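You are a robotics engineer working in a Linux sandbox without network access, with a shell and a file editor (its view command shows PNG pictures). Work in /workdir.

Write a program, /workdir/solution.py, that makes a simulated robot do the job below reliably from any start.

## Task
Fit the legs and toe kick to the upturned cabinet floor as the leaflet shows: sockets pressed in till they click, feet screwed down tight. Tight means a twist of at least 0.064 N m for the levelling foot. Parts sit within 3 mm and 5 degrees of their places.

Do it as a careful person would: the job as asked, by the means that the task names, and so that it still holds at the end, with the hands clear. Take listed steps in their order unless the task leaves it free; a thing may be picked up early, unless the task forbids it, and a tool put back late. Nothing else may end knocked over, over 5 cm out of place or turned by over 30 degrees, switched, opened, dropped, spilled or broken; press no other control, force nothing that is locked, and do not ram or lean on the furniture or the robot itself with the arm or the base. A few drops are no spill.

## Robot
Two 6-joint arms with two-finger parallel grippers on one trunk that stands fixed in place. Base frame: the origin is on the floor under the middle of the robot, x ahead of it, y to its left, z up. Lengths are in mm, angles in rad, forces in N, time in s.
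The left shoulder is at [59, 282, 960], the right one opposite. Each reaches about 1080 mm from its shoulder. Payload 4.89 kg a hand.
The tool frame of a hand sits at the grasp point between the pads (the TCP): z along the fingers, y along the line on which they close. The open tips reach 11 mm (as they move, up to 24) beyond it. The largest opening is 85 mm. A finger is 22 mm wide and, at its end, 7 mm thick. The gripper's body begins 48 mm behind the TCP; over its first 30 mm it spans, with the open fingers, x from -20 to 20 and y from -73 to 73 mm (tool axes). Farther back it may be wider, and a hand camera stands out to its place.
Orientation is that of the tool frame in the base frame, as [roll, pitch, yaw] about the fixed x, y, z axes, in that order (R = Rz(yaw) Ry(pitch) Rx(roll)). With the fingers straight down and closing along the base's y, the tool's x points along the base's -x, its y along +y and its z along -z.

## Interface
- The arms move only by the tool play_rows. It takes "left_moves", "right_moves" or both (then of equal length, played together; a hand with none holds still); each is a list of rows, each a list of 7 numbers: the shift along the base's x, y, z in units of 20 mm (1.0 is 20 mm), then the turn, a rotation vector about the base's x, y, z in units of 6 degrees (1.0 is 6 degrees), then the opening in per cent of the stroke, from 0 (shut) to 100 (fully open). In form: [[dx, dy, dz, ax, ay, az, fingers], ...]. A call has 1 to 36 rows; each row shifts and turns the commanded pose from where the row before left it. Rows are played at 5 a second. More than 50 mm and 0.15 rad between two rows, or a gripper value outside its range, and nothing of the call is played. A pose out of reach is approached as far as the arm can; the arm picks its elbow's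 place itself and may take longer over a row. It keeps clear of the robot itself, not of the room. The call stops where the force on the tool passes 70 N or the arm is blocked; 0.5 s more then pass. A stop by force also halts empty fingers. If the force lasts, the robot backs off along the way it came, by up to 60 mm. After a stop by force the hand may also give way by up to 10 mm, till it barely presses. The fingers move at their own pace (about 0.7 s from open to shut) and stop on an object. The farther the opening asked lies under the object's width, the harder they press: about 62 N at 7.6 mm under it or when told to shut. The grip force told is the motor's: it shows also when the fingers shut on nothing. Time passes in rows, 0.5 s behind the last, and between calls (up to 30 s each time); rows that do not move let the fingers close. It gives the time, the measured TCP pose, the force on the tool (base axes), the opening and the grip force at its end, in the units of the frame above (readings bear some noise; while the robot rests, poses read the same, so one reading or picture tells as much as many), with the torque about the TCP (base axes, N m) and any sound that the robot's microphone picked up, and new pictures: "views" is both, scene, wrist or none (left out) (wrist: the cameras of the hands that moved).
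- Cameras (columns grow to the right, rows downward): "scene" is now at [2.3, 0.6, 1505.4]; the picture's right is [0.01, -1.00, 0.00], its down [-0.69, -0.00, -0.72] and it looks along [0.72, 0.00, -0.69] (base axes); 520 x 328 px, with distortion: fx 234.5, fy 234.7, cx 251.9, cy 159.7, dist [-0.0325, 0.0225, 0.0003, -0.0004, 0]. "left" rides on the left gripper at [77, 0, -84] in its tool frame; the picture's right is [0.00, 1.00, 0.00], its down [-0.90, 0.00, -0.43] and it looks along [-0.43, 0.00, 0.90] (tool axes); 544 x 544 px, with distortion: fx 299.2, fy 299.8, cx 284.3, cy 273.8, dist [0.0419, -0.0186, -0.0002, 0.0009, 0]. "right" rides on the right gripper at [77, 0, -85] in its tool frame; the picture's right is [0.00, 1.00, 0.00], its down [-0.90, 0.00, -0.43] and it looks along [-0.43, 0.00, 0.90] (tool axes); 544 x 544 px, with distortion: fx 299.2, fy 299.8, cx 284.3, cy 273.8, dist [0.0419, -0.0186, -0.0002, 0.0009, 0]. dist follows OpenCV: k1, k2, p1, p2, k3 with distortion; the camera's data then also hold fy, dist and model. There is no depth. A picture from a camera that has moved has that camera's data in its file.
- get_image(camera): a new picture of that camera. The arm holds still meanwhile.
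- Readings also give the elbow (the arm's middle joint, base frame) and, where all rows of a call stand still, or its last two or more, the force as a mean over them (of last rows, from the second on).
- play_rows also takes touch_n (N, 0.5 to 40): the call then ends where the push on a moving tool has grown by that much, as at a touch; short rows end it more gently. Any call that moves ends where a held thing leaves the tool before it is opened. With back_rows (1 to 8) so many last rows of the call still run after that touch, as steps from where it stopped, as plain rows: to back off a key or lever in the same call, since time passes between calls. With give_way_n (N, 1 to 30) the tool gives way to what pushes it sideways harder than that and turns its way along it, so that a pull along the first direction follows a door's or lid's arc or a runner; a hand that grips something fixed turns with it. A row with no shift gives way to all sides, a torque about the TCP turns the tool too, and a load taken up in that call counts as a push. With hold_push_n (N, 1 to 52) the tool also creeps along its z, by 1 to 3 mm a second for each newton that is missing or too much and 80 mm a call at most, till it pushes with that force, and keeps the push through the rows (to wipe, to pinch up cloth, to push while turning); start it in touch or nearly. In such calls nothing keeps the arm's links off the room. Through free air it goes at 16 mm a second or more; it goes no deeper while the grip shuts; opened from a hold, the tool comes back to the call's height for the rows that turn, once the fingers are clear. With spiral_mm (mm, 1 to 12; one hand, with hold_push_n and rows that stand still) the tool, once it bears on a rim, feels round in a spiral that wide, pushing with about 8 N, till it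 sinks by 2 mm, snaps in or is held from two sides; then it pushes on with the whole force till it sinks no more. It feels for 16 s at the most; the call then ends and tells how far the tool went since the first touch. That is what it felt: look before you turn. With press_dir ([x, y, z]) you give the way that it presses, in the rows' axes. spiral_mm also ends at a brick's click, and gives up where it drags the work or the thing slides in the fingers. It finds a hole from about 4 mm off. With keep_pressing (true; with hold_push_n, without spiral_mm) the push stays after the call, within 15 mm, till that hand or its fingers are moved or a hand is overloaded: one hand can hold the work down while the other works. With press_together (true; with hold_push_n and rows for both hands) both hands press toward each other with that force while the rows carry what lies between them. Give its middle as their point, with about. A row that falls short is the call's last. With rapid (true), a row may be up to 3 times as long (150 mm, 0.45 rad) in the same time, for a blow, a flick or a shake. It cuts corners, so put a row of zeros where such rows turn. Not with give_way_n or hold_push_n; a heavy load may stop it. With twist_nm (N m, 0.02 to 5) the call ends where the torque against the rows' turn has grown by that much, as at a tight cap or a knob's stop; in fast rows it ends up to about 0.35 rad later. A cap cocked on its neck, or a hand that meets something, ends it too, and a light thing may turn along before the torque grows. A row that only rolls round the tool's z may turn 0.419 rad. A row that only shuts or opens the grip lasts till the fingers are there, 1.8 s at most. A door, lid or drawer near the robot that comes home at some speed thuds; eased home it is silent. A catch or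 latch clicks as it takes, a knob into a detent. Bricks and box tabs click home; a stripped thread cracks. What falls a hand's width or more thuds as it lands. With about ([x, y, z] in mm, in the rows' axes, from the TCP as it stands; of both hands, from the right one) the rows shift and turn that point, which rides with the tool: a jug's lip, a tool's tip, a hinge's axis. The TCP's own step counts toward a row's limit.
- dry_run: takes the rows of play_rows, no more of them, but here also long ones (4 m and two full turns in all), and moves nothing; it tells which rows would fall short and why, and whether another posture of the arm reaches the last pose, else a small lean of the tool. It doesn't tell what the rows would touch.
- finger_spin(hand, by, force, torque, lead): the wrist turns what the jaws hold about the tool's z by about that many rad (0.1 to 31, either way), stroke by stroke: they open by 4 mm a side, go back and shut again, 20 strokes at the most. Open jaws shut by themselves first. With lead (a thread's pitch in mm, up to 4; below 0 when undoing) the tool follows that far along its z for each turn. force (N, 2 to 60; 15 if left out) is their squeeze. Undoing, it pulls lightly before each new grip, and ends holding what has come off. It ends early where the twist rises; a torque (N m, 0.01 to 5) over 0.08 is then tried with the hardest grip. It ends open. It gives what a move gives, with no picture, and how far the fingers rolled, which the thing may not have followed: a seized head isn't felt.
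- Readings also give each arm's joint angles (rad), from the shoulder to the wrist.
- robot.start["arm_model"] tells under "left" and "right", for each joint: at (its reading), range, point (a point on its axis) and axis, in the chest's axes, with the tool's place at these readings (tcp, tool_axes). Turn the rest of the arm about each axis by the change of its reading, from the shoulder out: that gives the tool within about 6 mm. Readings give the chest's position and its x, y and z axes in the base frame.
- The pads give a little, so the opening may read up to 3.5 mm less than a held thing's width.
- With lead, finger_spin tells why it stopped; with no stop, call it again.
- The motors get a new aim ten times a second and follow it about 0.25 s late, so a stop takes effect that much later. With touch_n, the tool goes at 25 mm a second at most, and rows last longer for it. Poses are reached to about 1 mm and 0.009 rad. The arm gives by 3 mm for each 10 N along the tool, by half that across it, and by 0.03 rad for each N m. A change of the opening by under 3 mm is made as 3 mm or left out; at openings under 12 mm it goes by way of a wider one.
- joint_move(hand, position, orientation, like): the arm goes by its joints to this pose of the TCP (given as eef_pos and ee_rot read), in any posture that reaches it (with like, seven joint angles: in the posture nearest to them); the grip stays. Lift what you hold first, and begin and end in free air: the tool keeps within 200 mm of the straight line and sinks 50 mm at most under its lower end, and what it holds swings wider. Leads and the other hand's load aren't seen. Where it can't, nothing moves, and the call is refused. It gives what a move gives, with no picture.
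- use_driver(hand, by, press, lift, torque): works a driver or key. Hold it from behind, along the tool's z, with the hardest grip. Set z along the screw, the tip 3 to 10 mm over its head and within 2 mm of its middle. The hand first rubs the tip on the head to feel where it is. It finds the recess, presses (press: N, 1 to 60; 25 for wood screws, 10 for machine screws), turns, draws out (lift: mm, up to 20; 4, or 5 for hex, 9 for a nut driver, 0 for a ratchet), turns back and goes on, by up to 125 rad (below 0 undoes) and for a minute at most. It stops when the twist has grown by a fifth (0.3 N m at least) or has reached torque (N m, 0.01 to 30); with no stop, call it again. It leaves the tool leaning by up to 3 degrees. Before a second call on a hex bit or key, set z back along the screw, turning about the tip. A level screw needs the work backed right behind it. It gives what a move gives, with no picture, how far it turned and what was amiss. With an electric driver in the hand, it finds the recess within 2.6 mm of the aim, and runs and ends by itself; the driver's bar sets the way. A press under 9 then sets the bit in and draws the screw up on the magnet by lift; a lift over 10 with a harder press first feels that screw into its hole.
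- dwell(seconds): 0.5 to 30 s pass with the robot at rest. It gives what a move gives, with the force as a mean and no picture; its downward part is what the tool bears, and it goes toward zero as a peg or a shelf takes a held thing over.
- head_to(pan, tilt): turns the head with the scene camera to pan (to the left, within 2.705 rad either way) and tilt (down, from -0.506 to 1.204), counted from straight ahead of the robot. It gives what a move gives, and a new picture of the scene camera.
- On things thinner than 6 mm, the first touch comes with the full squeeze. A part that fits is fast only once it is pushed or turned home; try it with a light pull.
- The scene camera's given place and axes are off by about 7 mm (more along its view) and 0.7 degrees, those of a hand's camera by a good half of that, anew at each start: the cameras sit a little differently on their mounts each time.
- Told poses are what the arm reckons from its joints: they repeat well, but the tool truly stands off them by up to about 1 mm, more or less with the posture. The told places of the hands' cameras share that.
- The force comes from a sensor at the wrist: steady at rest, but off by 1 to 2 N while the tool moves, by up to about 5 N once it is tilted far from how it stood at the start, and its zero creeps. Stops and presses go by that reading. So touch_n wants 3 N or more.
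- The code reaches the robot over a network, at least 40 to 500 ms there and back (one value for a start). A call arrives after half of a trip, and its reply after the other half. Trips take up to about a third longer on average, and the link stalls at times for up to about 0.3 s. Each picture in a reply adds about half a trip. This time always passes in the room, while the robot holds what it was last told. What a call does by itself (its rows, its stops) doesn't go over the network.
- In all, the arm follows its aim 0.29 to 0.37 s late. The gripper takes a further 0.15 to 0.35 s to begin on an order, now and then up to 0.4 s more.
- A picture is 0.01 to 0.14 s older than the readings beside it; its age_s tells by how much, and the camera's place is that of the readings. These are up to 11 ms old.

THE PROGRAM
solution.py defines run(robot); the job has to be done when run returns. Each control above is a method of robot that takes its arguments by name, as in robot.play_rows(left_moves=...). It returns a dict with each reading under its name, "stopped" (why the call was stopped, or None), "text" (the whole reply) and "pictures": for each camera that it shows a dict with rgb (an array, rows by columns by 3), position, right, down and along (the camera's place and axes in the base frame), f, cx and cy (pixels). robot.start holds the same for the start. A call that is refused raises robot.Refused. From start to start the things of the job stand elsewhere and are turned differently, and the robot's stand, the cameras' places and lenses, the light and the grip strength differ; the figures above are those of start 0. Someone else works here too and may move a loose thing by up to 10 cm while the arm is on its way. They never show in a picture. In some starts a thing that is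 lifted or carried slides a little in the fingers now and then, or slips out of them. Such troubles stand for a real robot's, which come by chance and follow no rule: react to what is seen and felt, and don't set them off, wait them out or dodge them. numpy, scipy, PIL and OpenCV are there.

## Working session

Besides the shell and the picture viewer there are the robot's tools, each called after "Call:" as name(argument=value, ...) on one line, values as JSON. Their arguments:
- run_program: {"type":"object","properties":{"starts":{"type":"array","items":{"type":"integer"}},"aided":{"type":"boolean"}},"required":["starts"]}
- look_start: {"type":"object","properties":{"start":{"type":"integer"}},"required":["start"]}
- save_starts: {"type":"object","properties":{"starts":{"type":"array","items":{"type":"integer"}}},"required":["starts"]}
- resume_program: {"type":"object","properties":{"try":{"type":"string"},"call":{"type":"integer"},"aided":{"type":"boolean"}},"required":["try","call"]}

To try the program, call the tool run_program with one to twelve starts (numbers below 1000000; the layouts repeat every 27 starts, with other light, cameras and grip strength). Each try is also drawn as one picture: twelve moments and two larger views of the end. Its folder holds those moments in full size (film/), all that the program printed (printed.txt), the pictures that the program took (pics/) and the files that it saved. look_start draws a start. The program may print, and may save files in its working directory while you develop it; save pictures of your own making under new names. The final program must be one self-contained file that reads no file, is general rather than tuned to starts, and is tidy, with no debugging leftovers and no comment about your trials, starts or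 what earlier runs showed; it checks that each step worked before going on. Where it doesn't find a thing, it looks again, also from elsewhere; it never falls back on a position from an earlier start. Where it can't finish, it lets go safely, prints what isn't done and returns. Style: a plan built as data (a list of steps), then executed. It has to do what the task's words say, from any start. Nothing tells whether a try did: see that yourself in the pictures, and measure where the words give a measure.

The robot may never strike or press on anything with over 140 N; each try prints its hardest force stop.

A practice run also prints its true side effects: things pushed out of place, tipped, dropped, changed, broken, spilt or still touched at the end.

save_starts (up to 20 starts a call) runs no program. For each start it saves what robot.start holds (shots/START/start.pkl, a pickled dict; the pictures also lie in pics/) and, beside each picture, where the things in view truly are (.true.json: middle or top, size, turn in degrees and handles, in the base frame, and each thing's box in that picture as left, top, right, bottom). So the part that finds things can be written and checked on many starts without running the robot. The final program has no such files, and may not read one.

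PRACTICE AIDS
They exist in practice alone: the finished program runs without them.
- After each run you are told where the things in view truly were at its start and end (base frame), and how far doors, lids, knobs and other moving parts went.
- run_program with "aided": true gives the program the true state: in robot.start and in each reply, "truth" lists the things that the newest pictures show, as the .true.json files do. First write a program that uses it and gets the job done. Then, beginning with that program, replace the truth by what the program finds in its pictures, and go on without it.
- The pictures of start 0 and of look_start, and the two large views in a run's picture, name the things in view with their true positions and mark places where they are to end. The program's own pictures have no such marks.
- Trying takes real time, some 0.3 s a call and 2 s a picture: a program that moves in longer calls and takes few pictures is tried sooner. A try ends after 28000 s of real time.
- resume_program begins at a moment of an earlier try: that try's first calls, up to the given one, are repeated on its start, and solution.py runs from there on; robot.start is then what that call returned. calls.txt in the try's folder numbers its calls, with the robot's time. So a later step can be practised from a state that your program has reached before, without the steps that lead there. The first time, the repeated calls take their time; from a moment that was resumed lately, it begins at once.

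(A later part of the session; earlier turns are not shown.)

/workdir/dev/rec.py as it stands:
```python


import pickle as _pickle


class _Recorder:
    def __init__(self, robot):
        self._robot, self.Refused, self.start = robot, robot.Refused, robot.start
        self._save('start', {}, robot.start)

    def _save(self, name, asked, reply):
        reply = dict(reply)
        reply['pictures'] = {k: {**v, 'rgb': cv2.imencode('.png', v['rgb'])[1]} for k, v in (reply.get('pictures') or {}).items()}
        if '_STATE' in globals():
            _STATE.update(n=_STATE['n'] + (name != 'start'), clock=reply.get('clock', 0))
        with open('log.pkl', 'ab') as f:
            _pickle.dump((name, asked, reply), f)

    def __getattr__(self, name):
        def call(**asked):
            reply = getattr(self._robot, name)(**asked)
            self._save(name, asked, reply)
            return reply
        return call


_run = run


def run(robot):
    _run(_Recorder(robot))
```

```bash
cd /workdir && wc -l src/* && cat mk.sh
```

```text
   31 src/00_head.py
  150 src/10_geometry.py
  131 src/15_parts.py
  224 src/20_vision.py
  175 src/25_search.py
  129 src/30_arm.py
  328 src/40_plan.py
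  461 src/50_job.py
 1629 total
#!/bin/bash
# mk.sh [final]
cd /workdir
if [ "$1" = final ]; then cat src/*.py > solution.py; else cat src/*.py dev/trace.py dev/rec.py > solution.py; fi
python -c "import ast;ast.parse(open('solution.py').read())" && wc -l solution.py
```

```bash
cd /workdir && cat src/00_head.py src/10_geometry.py src/15_parts.py src/30_arm.py
```

```text
"""Fits sockets, legs, clips, feet and the toe kick to the upturned cabinet floor.

The hand cameras find every part by fitting its shape to the edges in their pictures. Each part is then
gripped in a way that suits both where it lies and where it goes, measured again in the hand, put in by
feel, and checked. Lengths are in mm, angles in rad, forces in N; a pose is a 4 x 4 matrix.
"""
import copy
import itertools
import math
from dataclasses import dataclass
from functools import cached_property, lru_cache

import cv2
import numpy as np
from scipy import ndimage
from scipy.optimize import least_squares
from scipy.spatial.transform import Rotation

DEG = math.pi / 180
X, Y, Z = np.eye(3)
TABLE_TOP, MAT_TOP, PANEL_TOP = 740.0, 750.0, 768.0


class Setback(Exception):
    """An action did not come off. The step may be tried again, after a look around the point, if one is given."""

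    def __init__(self, what, point=None):
        super().__init__(what)
        self.point = point


# ---------------------------------------------------------------- poses

def length(v):
    return np.linalg.norm(v, axis=-1)


def unit(v):
    return v / np.maximum(length(v), 1e-12)[..., None]


def angle_between(a, b):
    return np.arctan2(length(np.cross(a, b)), (a * b).sum(-1))


def frame(axes=np.eye(3), origin=(0, 0, 0)):
    """Pose, or stack of poses, with these axes (as columns) and this origin."""
    axes, origin = np.asarray(axes, float), np.asarray(origin, float)
    pose = np.zeros(np.broadcast_shapes(axes.shape[:-2], origin.shape[:-1]) + (4, 4))
    pose[..., :3, :3], pose[..., :3, 3], pose[..., 3, 3] = axes, origin, 1
    return pose


def shift(by):
    return frame(origin=by)


def turn(axis, angle=1.0, about=(0, 0, 0)):
    """Turn by the rotation vector axis * angle about a point."""
    vector = np.asarray(angle)[..., None] * axis
    axes = Rotation.from_rotvec(vector.reshape(-1, 3)).as_matrix().reshape(vector.shape + (3,))
    return frame(axes, about - axes @ np.asarray(about, float))


def inverse(pose):
    return np.linalg.inv(pose)


def carried(pose, points):
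    """Points given in a pose's frame, expressed in the outer frame."""
    return points @ np.swapaxes(pose[..., :3, :3], -1, -2) + pose[..., None, :3, 3]


def place_of(pose):
    return pose[..., :3, 3]


def axis_of(pose):
    return pose[..., :3, 2]


def yaw_of(pose):
    return math.atan2(pose[1, 0] - pose[0, 1], pose[0, 0] + pose[1, 1])


def turn_between(a, b):
    """Rotation vector that takes the axes of a to those of b."""
    return Rotation.from_matrix(b[..., :3, :3] @ np.swapaxes(a[..., :3, :3], -1, -2)).as_rotvec()


def swing(a, b):
    """Shortest turn that takes direction a to direction b."""
    return turn(unit(np.cross(a, b) + 1e-9 * X), angle_between(a, b))


def wrapped(angle, period=2 * math.pi):
    return (angle + period / 2) % period - period / 2


# ---------------------------------------------------------------- shapes

def circle(radius, z, x=0.0, y=0.0, count=24):
    a = np.arange(count) * 2 * math.pi / count
    return np.c_[x + radius * np.cos(a), y + radius * np.sin(a), np.full(count, z)]


def hexagon(across, z, count=24):
    """Hexagon with two flats facing along y, drawn with as many points as a circle."""
    a = np.arange(count) * 2 * math.pi / count
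    points = circle(across / 2, z, count=count)
    points[:, :2] /= np.cos(wrapped(a - math.pi / 2, math.pi / 3))[:, None]
    return points


def rectangle(x0, x1, y0, y1, z):
    return np.array([[x0, y0, z], [x1, y0, z], [x1, y1, z], [x0, y1, z]], float)


def loft(*outlines):
    """Closed solid through a row of outlines."""
    ends = [np.broadcast_to(outline.mean(0), outline.shape) for outline in (outlines[0], outlines[-1])]
    return np.array([ends[0], *outlines, ends[1]])


def box(x0, x1, y0, y1, z0, z1):
    return loft(rectangle(x0, x1, y0, y1, z0), rectangle(x0, x1, y0, y1, z1))


def rod(radius, z0, z1, x=0.0, y=0.0, count=24):
    return loft(circle(radius, z0, x, y, count), circle(radius, z1, x, y, count))


def lathed(*profile):
    return loft(*(circle(radius, z) for radius, z in profile))


class Mesh:
    """Faces of some solids, and points along those edges that can show in a picture."""

    def __init__(self, solids, spacing=2.0):
        quads, edges, sides, first = [], [], [], 0
        for solid in solids:
            beside = np.roll(solid, -1, 1)
            quads.append(np.stack([solid[:-1], beside[:-1], beside[1:], solid[1:]], 2).reshape(-1, 4, 3))
            face = first + np.arange(len(quads[-1])).reshape(len(solid) - 1, -1)
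            first += face.size
            for ends, axis in ((solid[1:], 1), (beside[:-1], 0)):
                edges.append(np.stack([solid[:-1], ends], 2).reshape(-1, 2, 3))
                sides.append(np.c_[np.roll(face, 1, axis).ravel(), face.ravel()])
        quads, edges, sides = np.vstack(quads), np.vstack(edges), np.vstack(sides)
        self.normals = unit(np.cross(quads[:, 2] - quads[:, 0], quads[:, 3] - quads[:, 1]))
        self.levels = (self.normals * quads.mean(1)).sum(1)
        self.fences = np.cross(self.normals[:, None], np.roll(quads, -1, 1) - quads)
        self.fence_levels = (self.fences * quads).sum(2)
        run = edges[:, 1] - edges[:, 0]
        flatness = (self.normals[sides[:, 0]] * self.normals[sides[:, 1]]).sum(1)
        counts = np.where((length(run) > 0.3) & (flatness < 0.9999), np.ceil(length(run) / spacing), 0)
        edge = np.repeat(np.arange(len(edges)), counts.astype(int))
        along = np.concatenate([(np.arange(count) + 0.5) / count for count in counts if count])
        self.points = edges[edge, 0] + run[edge] * along[:, None]
        self.tangents, self.sides = unit(run[edge]), sides[edge]
        self.creases = np.select([flatness < 0.55, flatness < 0.85], [0.8, 0.3])[edge]

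    def hides(self, eye, points):
        facing = self.normals @ eye > self.levels
        normals, fences, rays = self.normals[facing], self.fences[facing], points - eye
        reach = (self.levels[facing] - normals @ eye) / np.minimum(rays @ normals.T, -1e-9)
        ray, face = np.nonzero(reach < 1 - 0.5 / length(rays)[:, None])
        hits = eye + rays[ray] * reach[ray, face, None]
        inside = np.einsum('ijk,ik->ij', fences[face], hits) >= self.fence_levels[facing][face] - 1e-6
        return np.bincount(ray[inside.all(1)], minlength=len(points)) > 0

    def shown(self, eye):
        """Points, directions and weights (1 on an outline) of the edges seen from a point of the mesh's frame."""
        facing = (self.normals @ eye > self.levels)[self.sides]
        weights = np.where(facing[:, 0] != facing[:, 1], 1.0, self.creases * facing[:, 0])
        index = np.flatnonzero(weights)
        index = index[~self.hides(eye, self.points[index])]
        return self.points[index], self.tangents[index], weights[index]


def skin(solids, spacing):
    """Points spread over the surfaces of some solids."""
    points = []
    for solid in solids:
        for low, high in zip(solid, solid[1:]):
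            rise = np.linspace(0, 1, math.ceil(length(high - low).max() / spacing) + 1)[:, None, None]
            rings = low + rise * (high - low)
            run = np.roll(rings, -1, 1) - rings
            for part in np.linspace(0, 1, math.ceil(length(run).max() / spacing) + 1)[:-1]:
                points.append((rings + part * run).reshape(-1, 3))
    points = np.vstack(points)
    return points[np.unique((points / (0.6 * spacing)).round(), axis=0, return_index=True)[1]]


def block(x0, x1, y0, y1, z0, z1, corner=0.0):
    """Box with rounded upright edges, as middle, half sizes and corner radius."""
    return [(x0 + x1) / 2, (y0 + y1) / 2, (z0 + z1) / 2, (x1 - x0) / 2, (y1 - y0) / 2, (z1 - z0) / 2, corner]


def drum(radius, z0, z1):
    return block(-radius, radius, -radius, radius, z0, z1, radius)


@dataclass(eq=False)
class Kind:
    """A kind of thing. Its frame has the axes of the panel when the thing is fitted."""
    name: str
    solids: list            # what it looks like
    blocks: list            # what the hand has to keep clear of
    symmetry: int = 1       # turns about z that leave it alike; 0 if it is round

    @cached_property
    def mesh(self):
        return Mesh(self.solids, spacing=max(2.0, self.size / 35))

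    @cached_property
    def cloud(self):
        return skin(self.solids, max(8.0, self.size / 10))

    @cached_property
    def corners(self):
        return np.vstack([solid.reshape(-1, 3) for solid in self.solids])

    @cached_property
    def middle(self):
        return (self.corners.min(0) + self.corners.max(0)) / 2

    @cached_property
    def size(self):
        return length(self.corners - self.middle).max()


STATIONS = {'front left': (-20, 105), 'front right': (-20, -105), 'rear left': (95, 105), 'rear right': (95, -105)}
PEG_HOLES = [(x, y + aside) for x, y in STATIONS.values() for aside in (-16, 16)]

PANEL = Kind('panel',
             [box(-135, 135, -150, 150, -18, 0)] + [rod(5, -1, 0.01, x, y, 12) for x, y in PEG_HOLES],
             [block(-135, 135, -150, 150, -18, 0)])
SOCKET = Kind('socket',
              [box(-23.4, 23.4, -29.5, 29.5, 0.2, 5.2),
               loft(circle(19.3, 5.2), circle(19.3, 30), hexagon(24.4, 30), hexagon(33, 29)),
               rod(4.5, -10, 0, 0, -16, 8), rod(4.5, -10, 0, 0, 16, 8)],
              [block(-24, 24, -30, 30, 0, 5), drum(20, 5, 30), block(-5, 5, -21, 21, -10, 0, 5)], symmetry=2)
LEG = Kind('leg',
           [loft(hexagon(23.8, 0.8), hexagon(23.8, 19.7)), lathed((16, 19.7), (16, 67.3), (15.2, 69.3)),
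            lathed((12.8, 69.3), (12.8, 82.1), (11.2, 84.7))],
           [drum(14, 0, 19.5), drum(16, 19.5, 69), drum(13, 69, 85)], symmetry=6)
CLIP = Kind('clip',
            [np.array([circle(16.5, 0), circle(21.1, 0), circle(21.1, 13.8), circle(16.5, 13.8), circle(16.5, 0)]),
             box(-30.7, -18.6, -11, 11, 0, 7.3),
             loft(rectangle(-35.3, -30.7, -11.1, 11.1, 0), rectangle(-35.3, -30.7, -11.1, 11.1, 23.7),
                  rectangle(-34.1, -32.1, -6.1, 6.1, 34))],
            [drum(21, 0, 14), block(-31, -18, -11, 11, 0, 7.5), block(-35.5, -30.5, -11, 11, 0, 34)])
FOOT = Kind('foot',
            [lathed((18.6, 0), (19.5, 4), (19.5, 29.2)), lathed((25, 29.2), (25, 34.3), (23.6, 36))],
            [drum(20, 0, 29), drum(25, 29, 36)], symmetry=0)
BOARD = Kind('toe kick',
             [box(-8, 8, -150, 150, 0, 103), box(8, 16.3, -119.5, -90, 40.5, 62.5), box(8, 16.3, 90, 119.5, 40.5, 62.5)],
             [block(-8, 8, -150, 150, 0, 103), block(8, 16, -120, -90, 40, 63), block(8, 16, 90, 120, 40, 63)])
LEAFLET = Kind('leaflet',
               [loft(*(rectangle(0, depth, -210, 210, z) for depth, z in ((5, 0), (170, 93), (5, 297))))],
               [block(-2, 170, -212, 212, -5, 305)])
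RESTS = ([(x - 3, x + 3, 193, 352, -18, -8) for x in (-132, -98, -42, -8)] + [(35, 150, -345, -205, -18, -6)]
         + [(x - 15, x + 15, y, y + 11, -18, 4) for x in (-60, 60) for y in (385, 414)])
TABLE = Kind('table',
             [box(*rest) for rest in RESTS],
             [block(*rest) for rest in RESTS] + [block(-175, 175, -440, 440, -28, -18), block(-300, 600, -700, 700, -128, -28)])


@dataclass(eq=False)
class Thing:
    kind: Kind
    pose: np.ndarray
    merit: float = 1.0      # how well the pictures bear it out

    @property
    def middle(self):
        return carried(self.pose, self.kind.middle[None])[0]


def finger_tip(width):
    """How far the finger tips reach beyond the TCP at this opening."""
    return math.sqrt(57.15 ** 2 - (width / 2 - 5) ** 2) - 32.7


@lru_cache(maxsize=None)
def gripper(width):
    """The fingers, their links and the palm, in the tool's frame."""
    tip, gap = finger_tip(width), width / 2
    solids = [box(-20, 20, -42, 42, -100, -48)]
    for side in (1, -1):
        for sections in ([(11, gap, gap + 14, tip - 38), (11, gap, gap + 12, tip - 14), (11, gap, gap + 7.5, tip)],
                         [(20, 6, 70, -75), (20, gap + 9, gap + 33, tip - 45), (14, gap + 4, gap + 19, tip - 32)]):
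            solids.append(loft(*(rectangle(-x, x, *sorted((side * y0, side * y1)), z) for x, y0, y1, z in sections)))
    return Kind('gripper', solids, [])


@lru_cache(maxsize=None)
def hand_balls(width):
    """Balls (x, y, z, radius) that cover the hand, its camera and its cable plug, in the tool's frame."""
    tip, gap = finger_tip(width), width / 2
    half = [(x, gap + y, tip - back, 2) for x in (-9, 0, 9)
            for y, back in ((2, 2), (5.5, 2), (2, 10), (9, 10), (2, 20), (11, 20), (2, 32))]
    half += [(x, y, z, radius) for x in (-7, 7)
             for y, z, radius in ((gap + 13, tip - 32, 8), (gap + 22, tip - 46, 13), (gap / 2 + 40, tip / 2 - 58, 15),
                                  (55, -72, 17), (26, -66, 21))]
    half += [(72, 8, -99, 24), (88, 8, -99, 24), (-40, 8, -92, 22), (-40, 8, -108, 22)]
    middle = [(0, 0, -68, 22), (0, 0, -118, 45), (0, 0, -155, 45), (0, 0, -195, 48)]
    return np.vstack([half, np.multiply(half, (1, -1, 1, 1)), middle])


# ---------------------------------------------------------------- arms

SHOULDER = np.array([60.0, 420.0, 960.0])
UPPER_ARM, FOREARM, WRIST_OFFSET, WRIST_LINK, HAND_LENGTH = 425.0, 392.0, 133.3, 100.0, 242.0
ROLL_LIMIT = 170 * DEG
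DOWN = np.diag([-1.0, 1.0, -1.0])
OPEN = 85.0
TURN_STEP, ROLL_STEP = 0.14, 0.4     # the most that a row turns the tool, and rolls it about its own axis


@dataclass
class Posture:
    """How an arm stands to hold its tool at a pose."""
    spare: np.ndarray       # reach left over
    roll: np.ndarray        # angle of the last joint
    bend: np.ndarray        # how far the tool points out of the arm's plane
    joints: np.ndarray      # points along the wrist and the forearm's end

    def possible(self, spare=12.0, roll=ROLL_LIMIT):
        return (self.spare > spare) & (self.spare < 480) & (abs(self.roll) < roll) & (self.bend < 62 * DEG)


class Arm:
    def __init__(self, robot, name):
        self.robot, self.name = robot, name
        self.side = 1 if name == 'left' else -1
        self.base = SHOULDER * [1, self.side, 1]
        self.opening = OPEN
        self.mount = np.eye(4)      # how the camera truly sits, against its told place
        self.wood = 0.0             # the warmth of wood in its pictures
        self.view = None            # its newest picture
        self.held = None            # the part in the hand, in the tool's frame
        self.heard = ''             # the sounds since this was last cleared
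        self.unloaded = np.zeros(3)     # what the force read when the hand last touched nothing
        self.read(robot.start)

    def read(self, reply):
        axes = Rotation.from_euler('xyz', reply[self.name + '_ee_rot']).as_matrix()
        self.pose = frame(axes, reply[self.name + '_eef_pos'])
        self.force = np.array(reply[self.name + '_force'], float)
        self.torque = np.array(reply[self.name + '_torque'], float)
        self.width = reply[self.name + '_grip_width']
        self.stopped = reply['stopped'] or ''
        self.heard += reply.get('heard') or ''
        if self.name in (reply.get('pictures') or {}):
            self.view = View(reply['pictures'][self.name], self)

    def load(self, tool=None):
        """The part in the hand as it stands in the room."""
        return Thing(self.held.kind, (self.pose if tool is None else tool) @ self.held.pose)

    def gripping(self):
        return self.width > self.opening + 3

    def twist(self):
        """The torque about the vertical, judged from that about the tool's own axis, which reads steadiest."""
        return self.torque @ axis_of(self.pose) / self.pose[2, 2]

    def posture(self, pose):
        along = axis_of(pose)
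        wrist = place_of(pose) - HAND_LENGTH * along
        out = wrist - self.base
        aside = np.arcsin(np.minimum(WRIST_OFFSET / length(out[..., :2]), 1))
        heading = np.arctan2(out[..., 1], out[..., 0]) + self.side * aside
        across = np.stack([-np.sin(heading), np.cos(heading), np.zeros_like(heading)], -1)
        link = unit(np.cross(along, across))
        bent = wrist - WRIST_LINK * link
        forearm_end = bent + self.side * WRIST_OFFSET * across
        return Posture(
            spare=UPPER_ARM + FOREARM - length(forearm_end - self.base),
            roll=np.arctan2((link * pose[..., :3, 1]).sum(-1), -(link * pose[..., :3, 0]).sum(-1)),
            bend=abs(math.pi / 2 - angle_between(along, across)),
            joints=np.stack([wrist, (wrist + bent) / 2, bent, (bent + forearm_end) / 2, forearm_end], -2))

    def between(self, a, b, parts):
        """Poses these parts of the way from a to b, with the last joint turning within its range."""
        tilt = turn_between(np.eye(4), swing(axis_of(a), axis_of(b)))
        poses = frame((turn(tilt, parts) @ a)[:, :3, :3], place_of(a) + np.outer(parts, place_of(b - a)))
        rolls = np.interp(parts, [0, 1], [self.posture(a).roll, self.posture(b).roll])
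        return poses @ turn(Z, rolls - self.posture(poses).roll)

    def line(self, a, b, step=46.0, turn_step=TURN_STEP):
        """One pose a row from a to b, starting and ending at half speed."""
        probe = self.between(a, b, np.linspace(0, 1, 9))
        turning = 8 * length(turn_between(probe[:-1], probe[1:])).max()
        steps = np.ones(math.ceil(max(length(place_of(b - a)) / step, turning / turn_step)) + 1)
        steps[[0, -1]] = 0.5
        return self.between(a, b, np.cumsum(steps) / steps.sum())

    def through(self, poses, step=46.0):
        stops = [self.pose, *poses]
        return np.concatenate([self.line(a, b, step) for a, b in zip(stops, stops[1:])])

    def play(self, path=(), opening=None, rest=0, look=False, **options):
        """Plays a path and then some rows at rest, with one opening or one a row; tells whether it ran to its end."""
        poses = np.array([self.pose, *path])
        poses = np.concatenate([poses, poses[-1:].repeat(rest + 3 * look, 0)])
        openings = np.broadcast_to(np.clip(self.opening if opening is None else opening, 0, OPEN), len(poses) - 1)
        self.opening = openings[-1]
        rows = np.c_[np.diff(place_of(poses), axis=0) / 20, turn_between(poses[:-1], poses[1:]) / (6 * DEG), 100 * openings / OPEN]
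        for first in range(0, len(rows), 36):
            views = {'views': 'wrist'} if look and first + 36 >= len(rows) else {}
            self.read(self.robot.play_rows(**{self.name + '_moves': rows[first:first + 36].tolist()}, **options, **views))
            if self.stopped:
                break
        return not self.stopped

    def relax(self):
        """Rises out of a downward push until the force on the tool is again about what it was in free air."""
        for _ in range(5):
            push = self.force[2] - self.unloaded[2]
            if push < 4:
                break
            self.play([shift(0.44 * push * Z) @ self.pose], rest=1)

    def at(self, pose, within=4.0):
        return length(place_of(pose - self.pose)) < within and length(turn_between(pose, self.pose)) < 3 * DEG

    def pointing_down(self, point, yaw=0.0, spare=25.0):
        """Pose with the fingers down at a point, leaning outward only as far as the reach demands."""
        outward = unit((point - self.base) * [1, 1, 0])
        leans = turn(np.cross(outward, Z), np.arange(0, 50, 3) * DEG)
        poses = frame((leans @ turn(Z, yaw))[:, :3, :3] @ DOWN, point)
        return poses[np.argmax(np.r_[self.posture(poses).spare[:-1] > spare, True])]

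    def parking(self):
        return frame(DOWN, [440, self.side * 600, 1010])
```

```bash
cd /workdir && sed -n 1,420p src/50_job.py
```

```text
# ---------------------------------------------------------------- the job

RESTING = np.array([4, 4, 0.3, 1.5 * DEG, 1.5 * DEG, 10 * DEG])     # how far off a part may be that lies loose
SEATED = np.array([1, 1, 2, 0.7 * DEG, 0.7 * DEG, 10 * DEG])         # and one that is in its seat
WHOLE_VIEW = np.array([-70, 0, 180])        # where the hand stands, from a long part's middle, to see both its ends
TIGHT = 0.15        # N m; the twist to which a foot is screwed down


class Job:
    def __init__(self, robot):
        self.robot = robot
        self.arms = self.left, self.right = Arm(robot, 'left'), Arm(robot, 'right')
        self.bench = Bench()
        self.overviews = {}
        self.unscrewed = dict.fromkeys(STATIONS, THREAD)
        self.attempt = 0

    def carry_out(self, step):
        setback = None
        for self.attempt in range(8):
            try:
                if setback:
                    self.recover(setback)
                step.action(self, *step.arguments)
                return True
            except (Setback, self.robot.Refused) as error:
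                setback = error
        print(f'Gave up: {setback}.')
        return False

    def recover(self, setback):
        """Empties the hands, and looks again where things are not as they were thought to be."""
        for arm in self.arms:
            if arm.held:
                self.put_down(arm, self.bench.rests(arm.held.kind))
        if getattr(setback, 'point', None) is not None:
            self.look_around(setback.point)

    def withdraw(self):
        """Sets down what is still held and takes both hands clear."""
        for arm in sorted(self.arms, key=lambda arm: -arm.pose[0, 3]):
            try:
                if arm.held:
                    self.put_down(arm, self.bench.rests(arm.held.kind))
                self.drive(arm, arm.parking())
            except (Setback, self.robot.Refused):
                if arm.held:
                    arm.play(arm.through([shift(-250 * Z) @ arm.pose], step=4), touch_n=4)
                    arm.play(opening=arm.width + PLAY, rest=1)
                arm.play(arm.through([backed(arm.pose, 100)]))

    # ------------------------------------------------------------ moving

    def drive(self, arm, goal, opening=None, look=False):
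        if look or not arm.at(goal, 1):
            arm.play(route(arm, goal, max(arm.width, opening or 0), self.bench), opening, rest=int(not look), look=look)
            self.check_grip(arm)
            if not arm.at(goal):
                raise Setback(f'the {arm.name} hand was stopped on its way', place_of(arm.pose))

    def travel(self, arm, goal, opening=None, look=False):
        """The same, with the other arm out of the way."""
        other = self.left if arm is self.right else self.right
        if not other.at(other.parking(), 30):
            self.drive(other, other.parking())
        self.drive(arm, goal, opening, look)

    def check_grip(self, arm):
        if arm.held and not arm.gripping():
            lost, arm.held = arm.load(), None
            arm.play(arm.through([backed(arm.pose, 40)]))
            raise Setback(f'a {lost.kind.name} slipped out of the fingers', lost.middle)

    def nearer_arm(self, point):
        return self.left if point[1] > self.bench.panel.pose[1, 3] else self.right

    # ------------------------------------------------------------ looking

    def look_from(self, arm, point, yaw=0.0):
        """A picture with the fingers down at a point, or as near to it as the hand may go."""
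        for back in range(0, 400, 30):
            pose = arm.pointing_down(point + back * unit((arm.base - point) * [1, 1, 0]), yaw)
            if (pose[2, 2] < -0.85 and arm.posture(pose).possible()
                    and clearance(arm, pose, OPEN, self.bench.things(), arm.held) > MARGIN):
                break
        self.travel(arm, pose, None if arm.held else OPEN, look=True)
        return arm.view

    def follow_panel(self, arm, views=None):
        """Keeps track of the panel in the arm's newest pictures, and finds it anew if it has gone too far for that."""
        bench = self.bench
        if not bench.track(views or [arm.view], [arm.load()] if arm.held else []):
            views = [self.look_from(arm, place_of(bench.panel.pose) + [-110, y, 240]) for y in (90, -90)]
            bench.move_panel(spot_panel(views))
            bench.track(views)
            raise Setback('the panel has moved', bench.panel.middle)

    def find_panel(self, name):
        """Finds the panel, and from it how this hand's camera sits on its mount."""
        arm = getattr(self, name)
        x, y = ((690, 20), (620, 130), (720, -90))[self.attempt % 3]
        views = [self.look_from(arm, np.array([x, arm.side * y, 975]))]
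        panel = spot_panel(views)
        views += [self.look_from(arm, place_of(panel) + [x, arm.side * y, z], arm.side * yaw * DEG)
                  for x, y, z, yaw in ((-60, 20, 182, 90), (-10, 100, 182, -90), (-20, 110, 132, -20))]
        mount, pose = calibrated(views, panel)
        if agreement(Thing(PANEL, pose), views)[0] < SURE:
            raise Setback('the panel is not in sight')
        arm.mount, arm.wood, self.overviews[arm] = mount, wood_level(views, Thing(PANEL, pose)), views[2:]
        self.bench.panel, self.bench.fixtures = Thing(PANEL, pose), [Thing(TABLE, pose)]

    def look_over_side(self, name):
        arm = getattr(self, name)
        self.overviews[arm] += [self.look_from(arm, place_of(self.bench.panel.pose) + [x, arm.side * y, 192])
                                for x, y in ((-110, 480), (10, 490), (130, 480), (120, 270), (10, 250), (-110, 250))]

    def list_parts(self):
        bench = self.bench
        bench.fixtures.append(spot_leaflet(sum(self.overviews.values(), []), bench.panel.pose))
        for arm in self.arms:
            corners = place_of(bench.panel.pose) + [[-230, arm.side * 140, 0], [350, arm.side * 570, 0]]
            bench.take_stock(self.overviews.pop(arm), corners.min(0), corners.max(0))

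    def look_around(self, point):
        """Takes stock anew within a hand's length or two of a point."""
        arm = self.nearer_arm(point)
        views = [self.look_from(arm, np.array([point[0] + x, point[1] + y, 965]))
                 for x, y in ((-60, -70), (-60, 70), (70, 70), (70, -70))]
        self.follow_panel(arm, views)
        self.bench.take_stock(views, point - 200, point + 200)

    def spare_parts(self, kind):
        """The loose parts of a kind, searching the table if none is known; one that lies on the panel goes first."""
        bench = self.bench
        points = bench.unexplained[::-1] + [place_of(bench.panel.pose) + [x, y, 0]
                                            for y in (0, 260, -260, 480, -480) for x in (-90, 150)]
        while not (parts := [part for part in bench.loose if part.kind is kind]):
            if not points:
                raise Setback(f'no {kind.name} is in sight')
            self.look_around(points[0])
            points = [point for point in points if length((point - points[0])[:2]) > 90]
        return [part for part in parts if bench.on_panel(part)][:1] or parts

    def behold(self, arm, part, slack=RESTING):
        """Measures a part anew in the arm's newest picture; gives the move that takes it there."""
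        seen = max((settled(part.kind, part.pose, [arm.view], self.bench.things(part), slack, **search)
                    for search in ({}, {'rough': (), 'fine': (8, 6, 4, 3, 2, 1.5)})), key=lambda thing: thing.merit)
        if seen.merit < THERE:
            raise Setback(f'a {part.kind.name} is not where it was', part.middle)
        if angle_between(axis_of(seen.pose), Z) < 2.5 * DEG:
            seen.pose = shift(seen.middle) @ swing(axis_of(seen.pose), Z) @ shift(-seen.middle) @ seen.pose
        before, part.pose = part.pose, seen.pose
        spin = yaw_of(inverse(before) @ part.pose) if part.kind in ROUND_GRIPPED else 0.0
        return part.pose @ turn(Z, -spin) @ inverse(before)

    def behold_whole(self, arm, part):
        """The same from far enough off to see both ends of a long part."""
        self.look_from(arm, part.middle + WHOLE_VIEW)
        return self.behold(arm, part)

    def check_neighbours(self, arm, part):
        for other in self.bench.loose:
            others = self.bench.things(other)
            if other is not part and length(other.middle - part.middle) < 130 and arm.view.sight(other.middle, others) > 0.6:
                if settled(other.kind, other.pose, [arm.view], others, RESTING).merit < 0.7 * THERE:
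                    raise Setback(f'a {other.kind.name} is not where it was', other.middle)

    def gauge(self, arm):
        """Measures in the arm's newest picture how the held part sits in the fingers."""
        seen = gauged(arm.load(), arm.view, self.bench.things())
        if seen.merit < 0.3:
            raise Setback(f'the {seen.kind.name} does not sit in the fingers as it should')
        arm.held.pose = inverse(arm.pose) @ seen.pose

    # ------------------------------------------------------------ handling

    def grip(self, arm, part, tool, width):
        """Takes a last look at a part, feels in along the fingers and closes them; gives the part's pose in the hand."""
        if part.kind is BOARD:
            tool = self.behold_whole(arm, part) @ tool
        self.travel(arm, backed(tool), width + PLAY, look=True)
        tool = self.behold(arm, part) @ tool
        self.check_neighbours(arm, part)
        if clearance(arm, tool, width + PLAY, self.bench.things(part)) < -1:
            raise Setback(f'there is no room to grip the {part.kind.name} this way')
        arm.play(arm.through([backed(tool, 50)]), rest=1)
        arm.unloaded = arm.force
        if not arm.play(arm.line(backed(tool, 50), tool, step=4.5), touch_n=5):
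            short = length(place_of(tool - arm.pose))
            arm.play(arm.through([backed(arm.pose, 2 if short < 4 else STANDOFF)]))
            if short >= 4:
                raise Setback(f'the fingers met something on their way to a {part.kind.name}', part.middle)
        arm.play(opening=width - SQUEEZE, rest=3)
        if not arm.gripping() or arm.width > width + 7:
            self.open_and_leave(arm, width)
            raise Setback(f'the fingers did not close on the {part.kind.name}', part.middle)
        return inverse(tool @ shift(place_of(inverse(tool) @ arm.pose) * [1, 0, 1])) @ part.pose

    def open_and_leave(self, arm, width):
        arm.play(opening=max(width + PLAY, arm.width + 6), rest=1)
        arm.play(arm.through([backed(arm.pose)], step=25), look=True)

    def comes_free(self, arm):
        """Lifts the held part a little; if the panel would come with it, goes back down."""
        start = arm.pose
        arm.play(arm.through([shift(14 * Z) @ start], step=5), rest=1)
        self.check_grip(arm)
        fast = arm.unloaded[2] - arm.force[2] > (9 if arm.held.kind is BOARD else 4.5)
        if fast:
            arm.play(arm.through([start], step=5))
        return not fast

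    def pick_up(self, transfer):
        arm, part = transfer.arm, transfer.part
        arm.held = Thing(part.kind, self.grip(arm, part, transfer.tool, transfer.width))
        self.bench.loose.remove(part)
        start, lifts = arm.pose, shift(np.arange(25, 111, 5)[:, None] * Z)
        low = ((gaps(carried(lifts @ part.pose, part.kind.cloud), 0, self.bench.things()).min(1) < 10)[:-1]
               & arm.posture(lifts @ start).possible()[1:])
        if not self.comes_free(arm):
            self.let_go(arm, self.bench.local(part.pose), RESTING)
            raise Setback(f'the {part.kind.name} is held fast', part.middle)
        arm.play(arm.through([lifts[np.argmin(np.r_[low, False])] @ start], step=10))
        self.check_grip(arm)

    def aim(self, arm, targets, entry):
        """The best of the tool poses that put the held part at one of some poses in the panel's frame."""
        tools = self.bench.panel.pose @ targets @ inverse(arm.held.pose)
        costs = stance(arm, tools, np.full(len(tools), round(arm.width)), self.bench.things(), entry)
        if not np.isfinite(costs).any():
            raise Setback(f'the {arm.held.kind.name} cannot be set down as it is held')
        return tools[np.argmin(costs + 0.3 * length(turn_between(arm.pose, tools)))]

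    def line_up(self, arm, targets, seat, support=None):
        """Measures the held part and its place in one picture and brings it over it; gives the tool pose that puts it in."""
        bench, above = self.bench, shift(seat.entry * Z)
        tool = self.aim(arm, targets, seat.entry)
        rim = np.array([*arm.load(tool).pose[:2, 3], PANEL_TOP + seat.rim])
        self.travel(arm, vantage(arm, above @ tool, rim + 9 * Z, bench), look=True)
        self.gauge(arm)
        self.follow_panel(arm)
        tool = self.aim(arm, targets, seat.entry)
        if support:
            seen = fitted(support, [arm.view], [1, 1, 0.2, 0.4 * DEG, 0.4 * DEG, DEG], [*bench.things(), arm.load()], (3, 2, 1.5))
            tool = shift((carried(seen @ inverse(support.pose), rim[None])[0] - rim) * [1, 1, 0]) @ tool
        self.travel(arm, above @ tool)
        return tool

    def lower(self, arm, tool, beyond=5.0):
        """Lowers the held part toward a tool pose until it bears; tells how far short of that pose it stays."""
        arm.unloaded, arm.heard = arm.force, ''
        start = shift((arm.pose[2, 3] - tool[2, 3]) * Z) @ tool
        arm.play(arm.line(start, shift(-beyond * Z) @ tool, step=3), touch_n=4)
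        self.check_grip(arm)
        return arm.pose[2, 3] - tool[2, 3]

    def meet_tongues(self, arm, tool):
        """Lowers the toe kick a little in front of the tongues, then brings its back against them."""
        ahead, against, free = shift(np.outer([-2.5, 2.0, 0.5], self.bench.panel.pose[:3, 0]) + 32 * Z) @ tool
        if self.lower(arm, ahead, beyond=0) < 3:
            arm.play(arm.through([against, free], step=1.5), rest=1)

    def let_go(self, arm, local, slack):
        """Opens the hand, leaves, and checks that the part stays at a pose in the panel's frame."""
        part, arm.held = arm.load(), None
        self.bench.loose.append(part)
        self.open_and_leave(arm, arm.width)
        if part.kind is BOARD:
            self.look_from(arm, part.middle + WHOLE_VIEW)
        self.follow_panel(arm)
        part.pose = self.bench.panel.pose @ local
        self.behold(arm, part, slack)

    def put_down(self, arm, rests):
        """Leaves the held part on the panel, in one of some poses."""
        kind = arm.held.kind
        self.check_grip(arm)
        if not len(rests):
            raise Setback(f'there is no room to put the {kind.name} down')
        targets = np.concatenate([twins(kind, rest, 18 if kind in ROUND_GRIPPED else None) for rest in rests])
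        tool = self.line_up(arm, targets, Seat(0, 12, 0))
        self.lower(arm, tool, beyond=8)
        arm.relax()
        self.let_go(arm, self.bench.local(arm.load(tool).pose), RESTING)

    def insert(self, arm, kind, tool, searching):
        """Feels the held part into its seat, if asked to also in a spiral; tells whether it is home."""
        def home():
            return 'snap' in arm.heard if kind is SOCKET else arm.pose[2, 3] - tool[2, 3] < seat.entered

        seat = SEATS[kind]
        if kind is BOARD:
            self.meet_tongues(arm, tool)
        self.lower(arm, tool)
        for push in seat.pushes:
            if not home():
                arm.play(rest=10, hold_push_n=push, press_dir=[0, 0, -1])
        arm.relax()
        if searching and not home():
            arm.play(rest=10, hold_push_n=max(seat.pushes), press_dir=[0, 0, -1], spiral_mm=3)
            arm.relax()
        self.check_grip(arm)
        return home()

    def put_in(self, arm, kind, place):
        seat, bench = SEATS[kind], self.bench
        for searching in (False, True, True):
            tool = self.line_up(arm, twins(kind, seat_of(kind, place)), seat, bench.fitted.get((seat.support, place)))
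            if self.insert(arm, kind, tool, searching) or not self.comes_free(arm):
                return self.let_go(arm, bench.local(arm.load(tool).pose), SEATED)
            arm.play(arm.through([shift(seat.entry * Z) @ tool], step=6))
            self.check_grip(arm)
        raise Setback(f'the {kind.name} does not go in')

    def nudge(self, arm, part, move):
        """Grips a fitted part, moves it a little within its play and lets go."""
        grips, widths, costs = grips_of(part.kind)
        tools = np.array([part.pose, move @ part.pose])[:, None] @ grips
        costs = costs + stance(arm, tools, widths, self.bench.things(part), 0).sum(0)
        if not np.isfinite(costs.min()):
            raise Setback(f'there is no room to set the {part.kind.name} right')
        self.grip(arm, part, tools[0, costs.argmin()], widths[costs.argmin()])
        arm.play(arm.line(arm.pose, move @ arm.pose, step=1, turn_step=0.03), rest=1)
        part.pose = move @ part.pose
        self.open_and_leave(arm, widths[costs.argmin()])

    def accept(self, kind, place):
        """Books a part that is seen to sit in its seat; tells whether there is one."""
        bench, seat = self.bench, seat_of(kind, place)
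        for part in bench.loose:
            error = inverse(seat) @ bench.local(part.pose)
            spin = wrapped(yaw_of(error), 2 * math.pi / (kind.symmetry or 360))
            if (part.kind is kind and length(error[:2, 3]) < 3.5 and abs(error[2, 3] + 2) < 5
                    and angle_between(axis_of(error), Z) < 5 * DEG and abs(spin) < (4 if kind in (SOCKET, BOARD) else 31) * DEG):
                bench.loose.remove(part)
                part.pose = bench.panel.pose @ seat @ turn(Z, spin * (kind is CLIP))
                bench.fitted[kind, place] = part
                return True
        return False

    # ------------------------------------------------------------ steps

    def fit(self, kind, place):
        """Brings a part to its seat, by way of rests on the panel where one grip will not do."""
        for _ in range(5):
            if self.accept(kind, place):
                return
            parts = self.spare_parts(kind)
            transfer = plan_transfer(self.arms, self.bench, parts, seat_of(kind, place))
            if not np.isfinite(transfer.cost):
                raise Setback(f'no {kind.name} can be reached', parts[0].middle)
            self.pick_up(transfer)
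            if transfer.rest is None:
                self.put_in(transfer.arm, kind, place)
            else:
                self.put_down(transfer.arm, transfer.rest[None])
        raise Setback(f'the {kind.name} does not stay in its place')

    def tighten(self, place):
        """Screws a foot down in strokes about its own axis, slowly at the thread's end, until the wrist feels the twist."""
        bench, foot, width = self.bench, self.bench.fitted[FOOT, place], HOLDS[FOOT][0].width
        strokes = plan_strokes(self.arms, foot, bench.things(foot))
        arm, angle, left = strokes.arm, strokes.entry, self.unscrewed[place]
        untwisted, tight = arm.twist(), False

        def tool_at(angles):
            return shift(place_of(foot.pose)) @ turn(Z, angles) @ strokes.grip

        def open_and_swing(to, *then):
            way = tool_at(np.linspace(angle, to, math.ceil(abs(to - angle) / strokes.step + 0.01) + 1)[1:])
            arm.play([arm.pose, *way], [width + PLAY + 3] * (len(way) + 2) + list(then), rest=1 + len(then))

        self.grip(arm, foot, tool_at(angle), width)
        for _ in range(50):
            if angle - strokes.last < 0.06:
                open_and_swing(strokes.first, width - SQUEEZE)
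                angle = strokes.first
            if not arm.gripping():
                break
            feeling = left < 0.2
            by, pace = (max(0.05, -left / 4), 0.07) if feeling else (left - 0.15, strokes.step)
            by, start = min(by, angle - strokes.last), arm.pose
            parts = np.linspace(0, by, math.ceil(by / pace) + 1)[1:]
            path = shift(-1.15 * LEAD * parts[:, None] * Z) @ turn(Z, -parts, place_of(start @ inverse(strokes.grip))) @ start
            arm.play(path, rest=3 * feeling, twist_nm=2 * TIGHT)
            turned = by / 2 + wrapped(-yaw_of(arm.pose @ inverse(start)) - by / 2)
            angle, foot.pose = angle - turned, shift(-turned * LEAD * Z) @ foot.pose
            left = self.unscrewed[place] = left - turned
            tight = arm.twist() - untwisted > (TIGHT if left < 0 else 2 * TIGHT) or (feeling and 'twist' in arm.stopped)
            if tight or left < -2 * math.pi:
                break
        open_and_swing(strokes.entry)
        arm.play(arm.through([backed(arm.pose)], step=25), look=True)
        foot.pose = bench.panel.pose @ shift(-LEAD * (THREAD - max(left, 0)) * Z) @ seat_of(FOOT, place)
        self.follow_panel(arm)
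        self.behold(arm, foot)
        if not tight or left > 1:
            raise Setback('the foot is not down tight')

    def straighten(self, place):
        """Turns a clip on its leg until its tongue faces the front."""
        bench, clip = self.bench, self.bench.fitted[CLIP, place]
        arm = self.nearer_arm(clip.middle)
        for allowed in (2.5, 2.5, 3, 4):
            tongue = carried(clip.pose, np.array([[-40, 0, 25]]))[0]
            self.travel(arm, vantage(arm, arm.pointing_down(tongue + 60 * Z), tongue, bench, clip), OPEN, look=True)
            self.follow_panel(arm)
            self.behold(arm, clip, [0.5, 0.5, 0.5, 0.3 * DEG, 0.3 * DEG, 15 * DEG])
            error = yaw_of(bench.local(clip.pose))
            if abs(error) < allowed * DEG:
                return
            self.nudge(arm, clip, turn(Z, -error, place_of(clip.pose)))
        raise Setback('the clip does not face the front')

    def centre(self, place):
        """Slides the toe kick on its tongues until its ends are flush with the panel's sides."""
        bench, board = self.bench, self.bench.fitted[BOARD, place]
        for allowed in (1.0, 1.0, 1.5, 2.0):
            self.look_from(self.left, board.middle + WHOLE_VIEW)
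            self.follow_panel(self.left)
```

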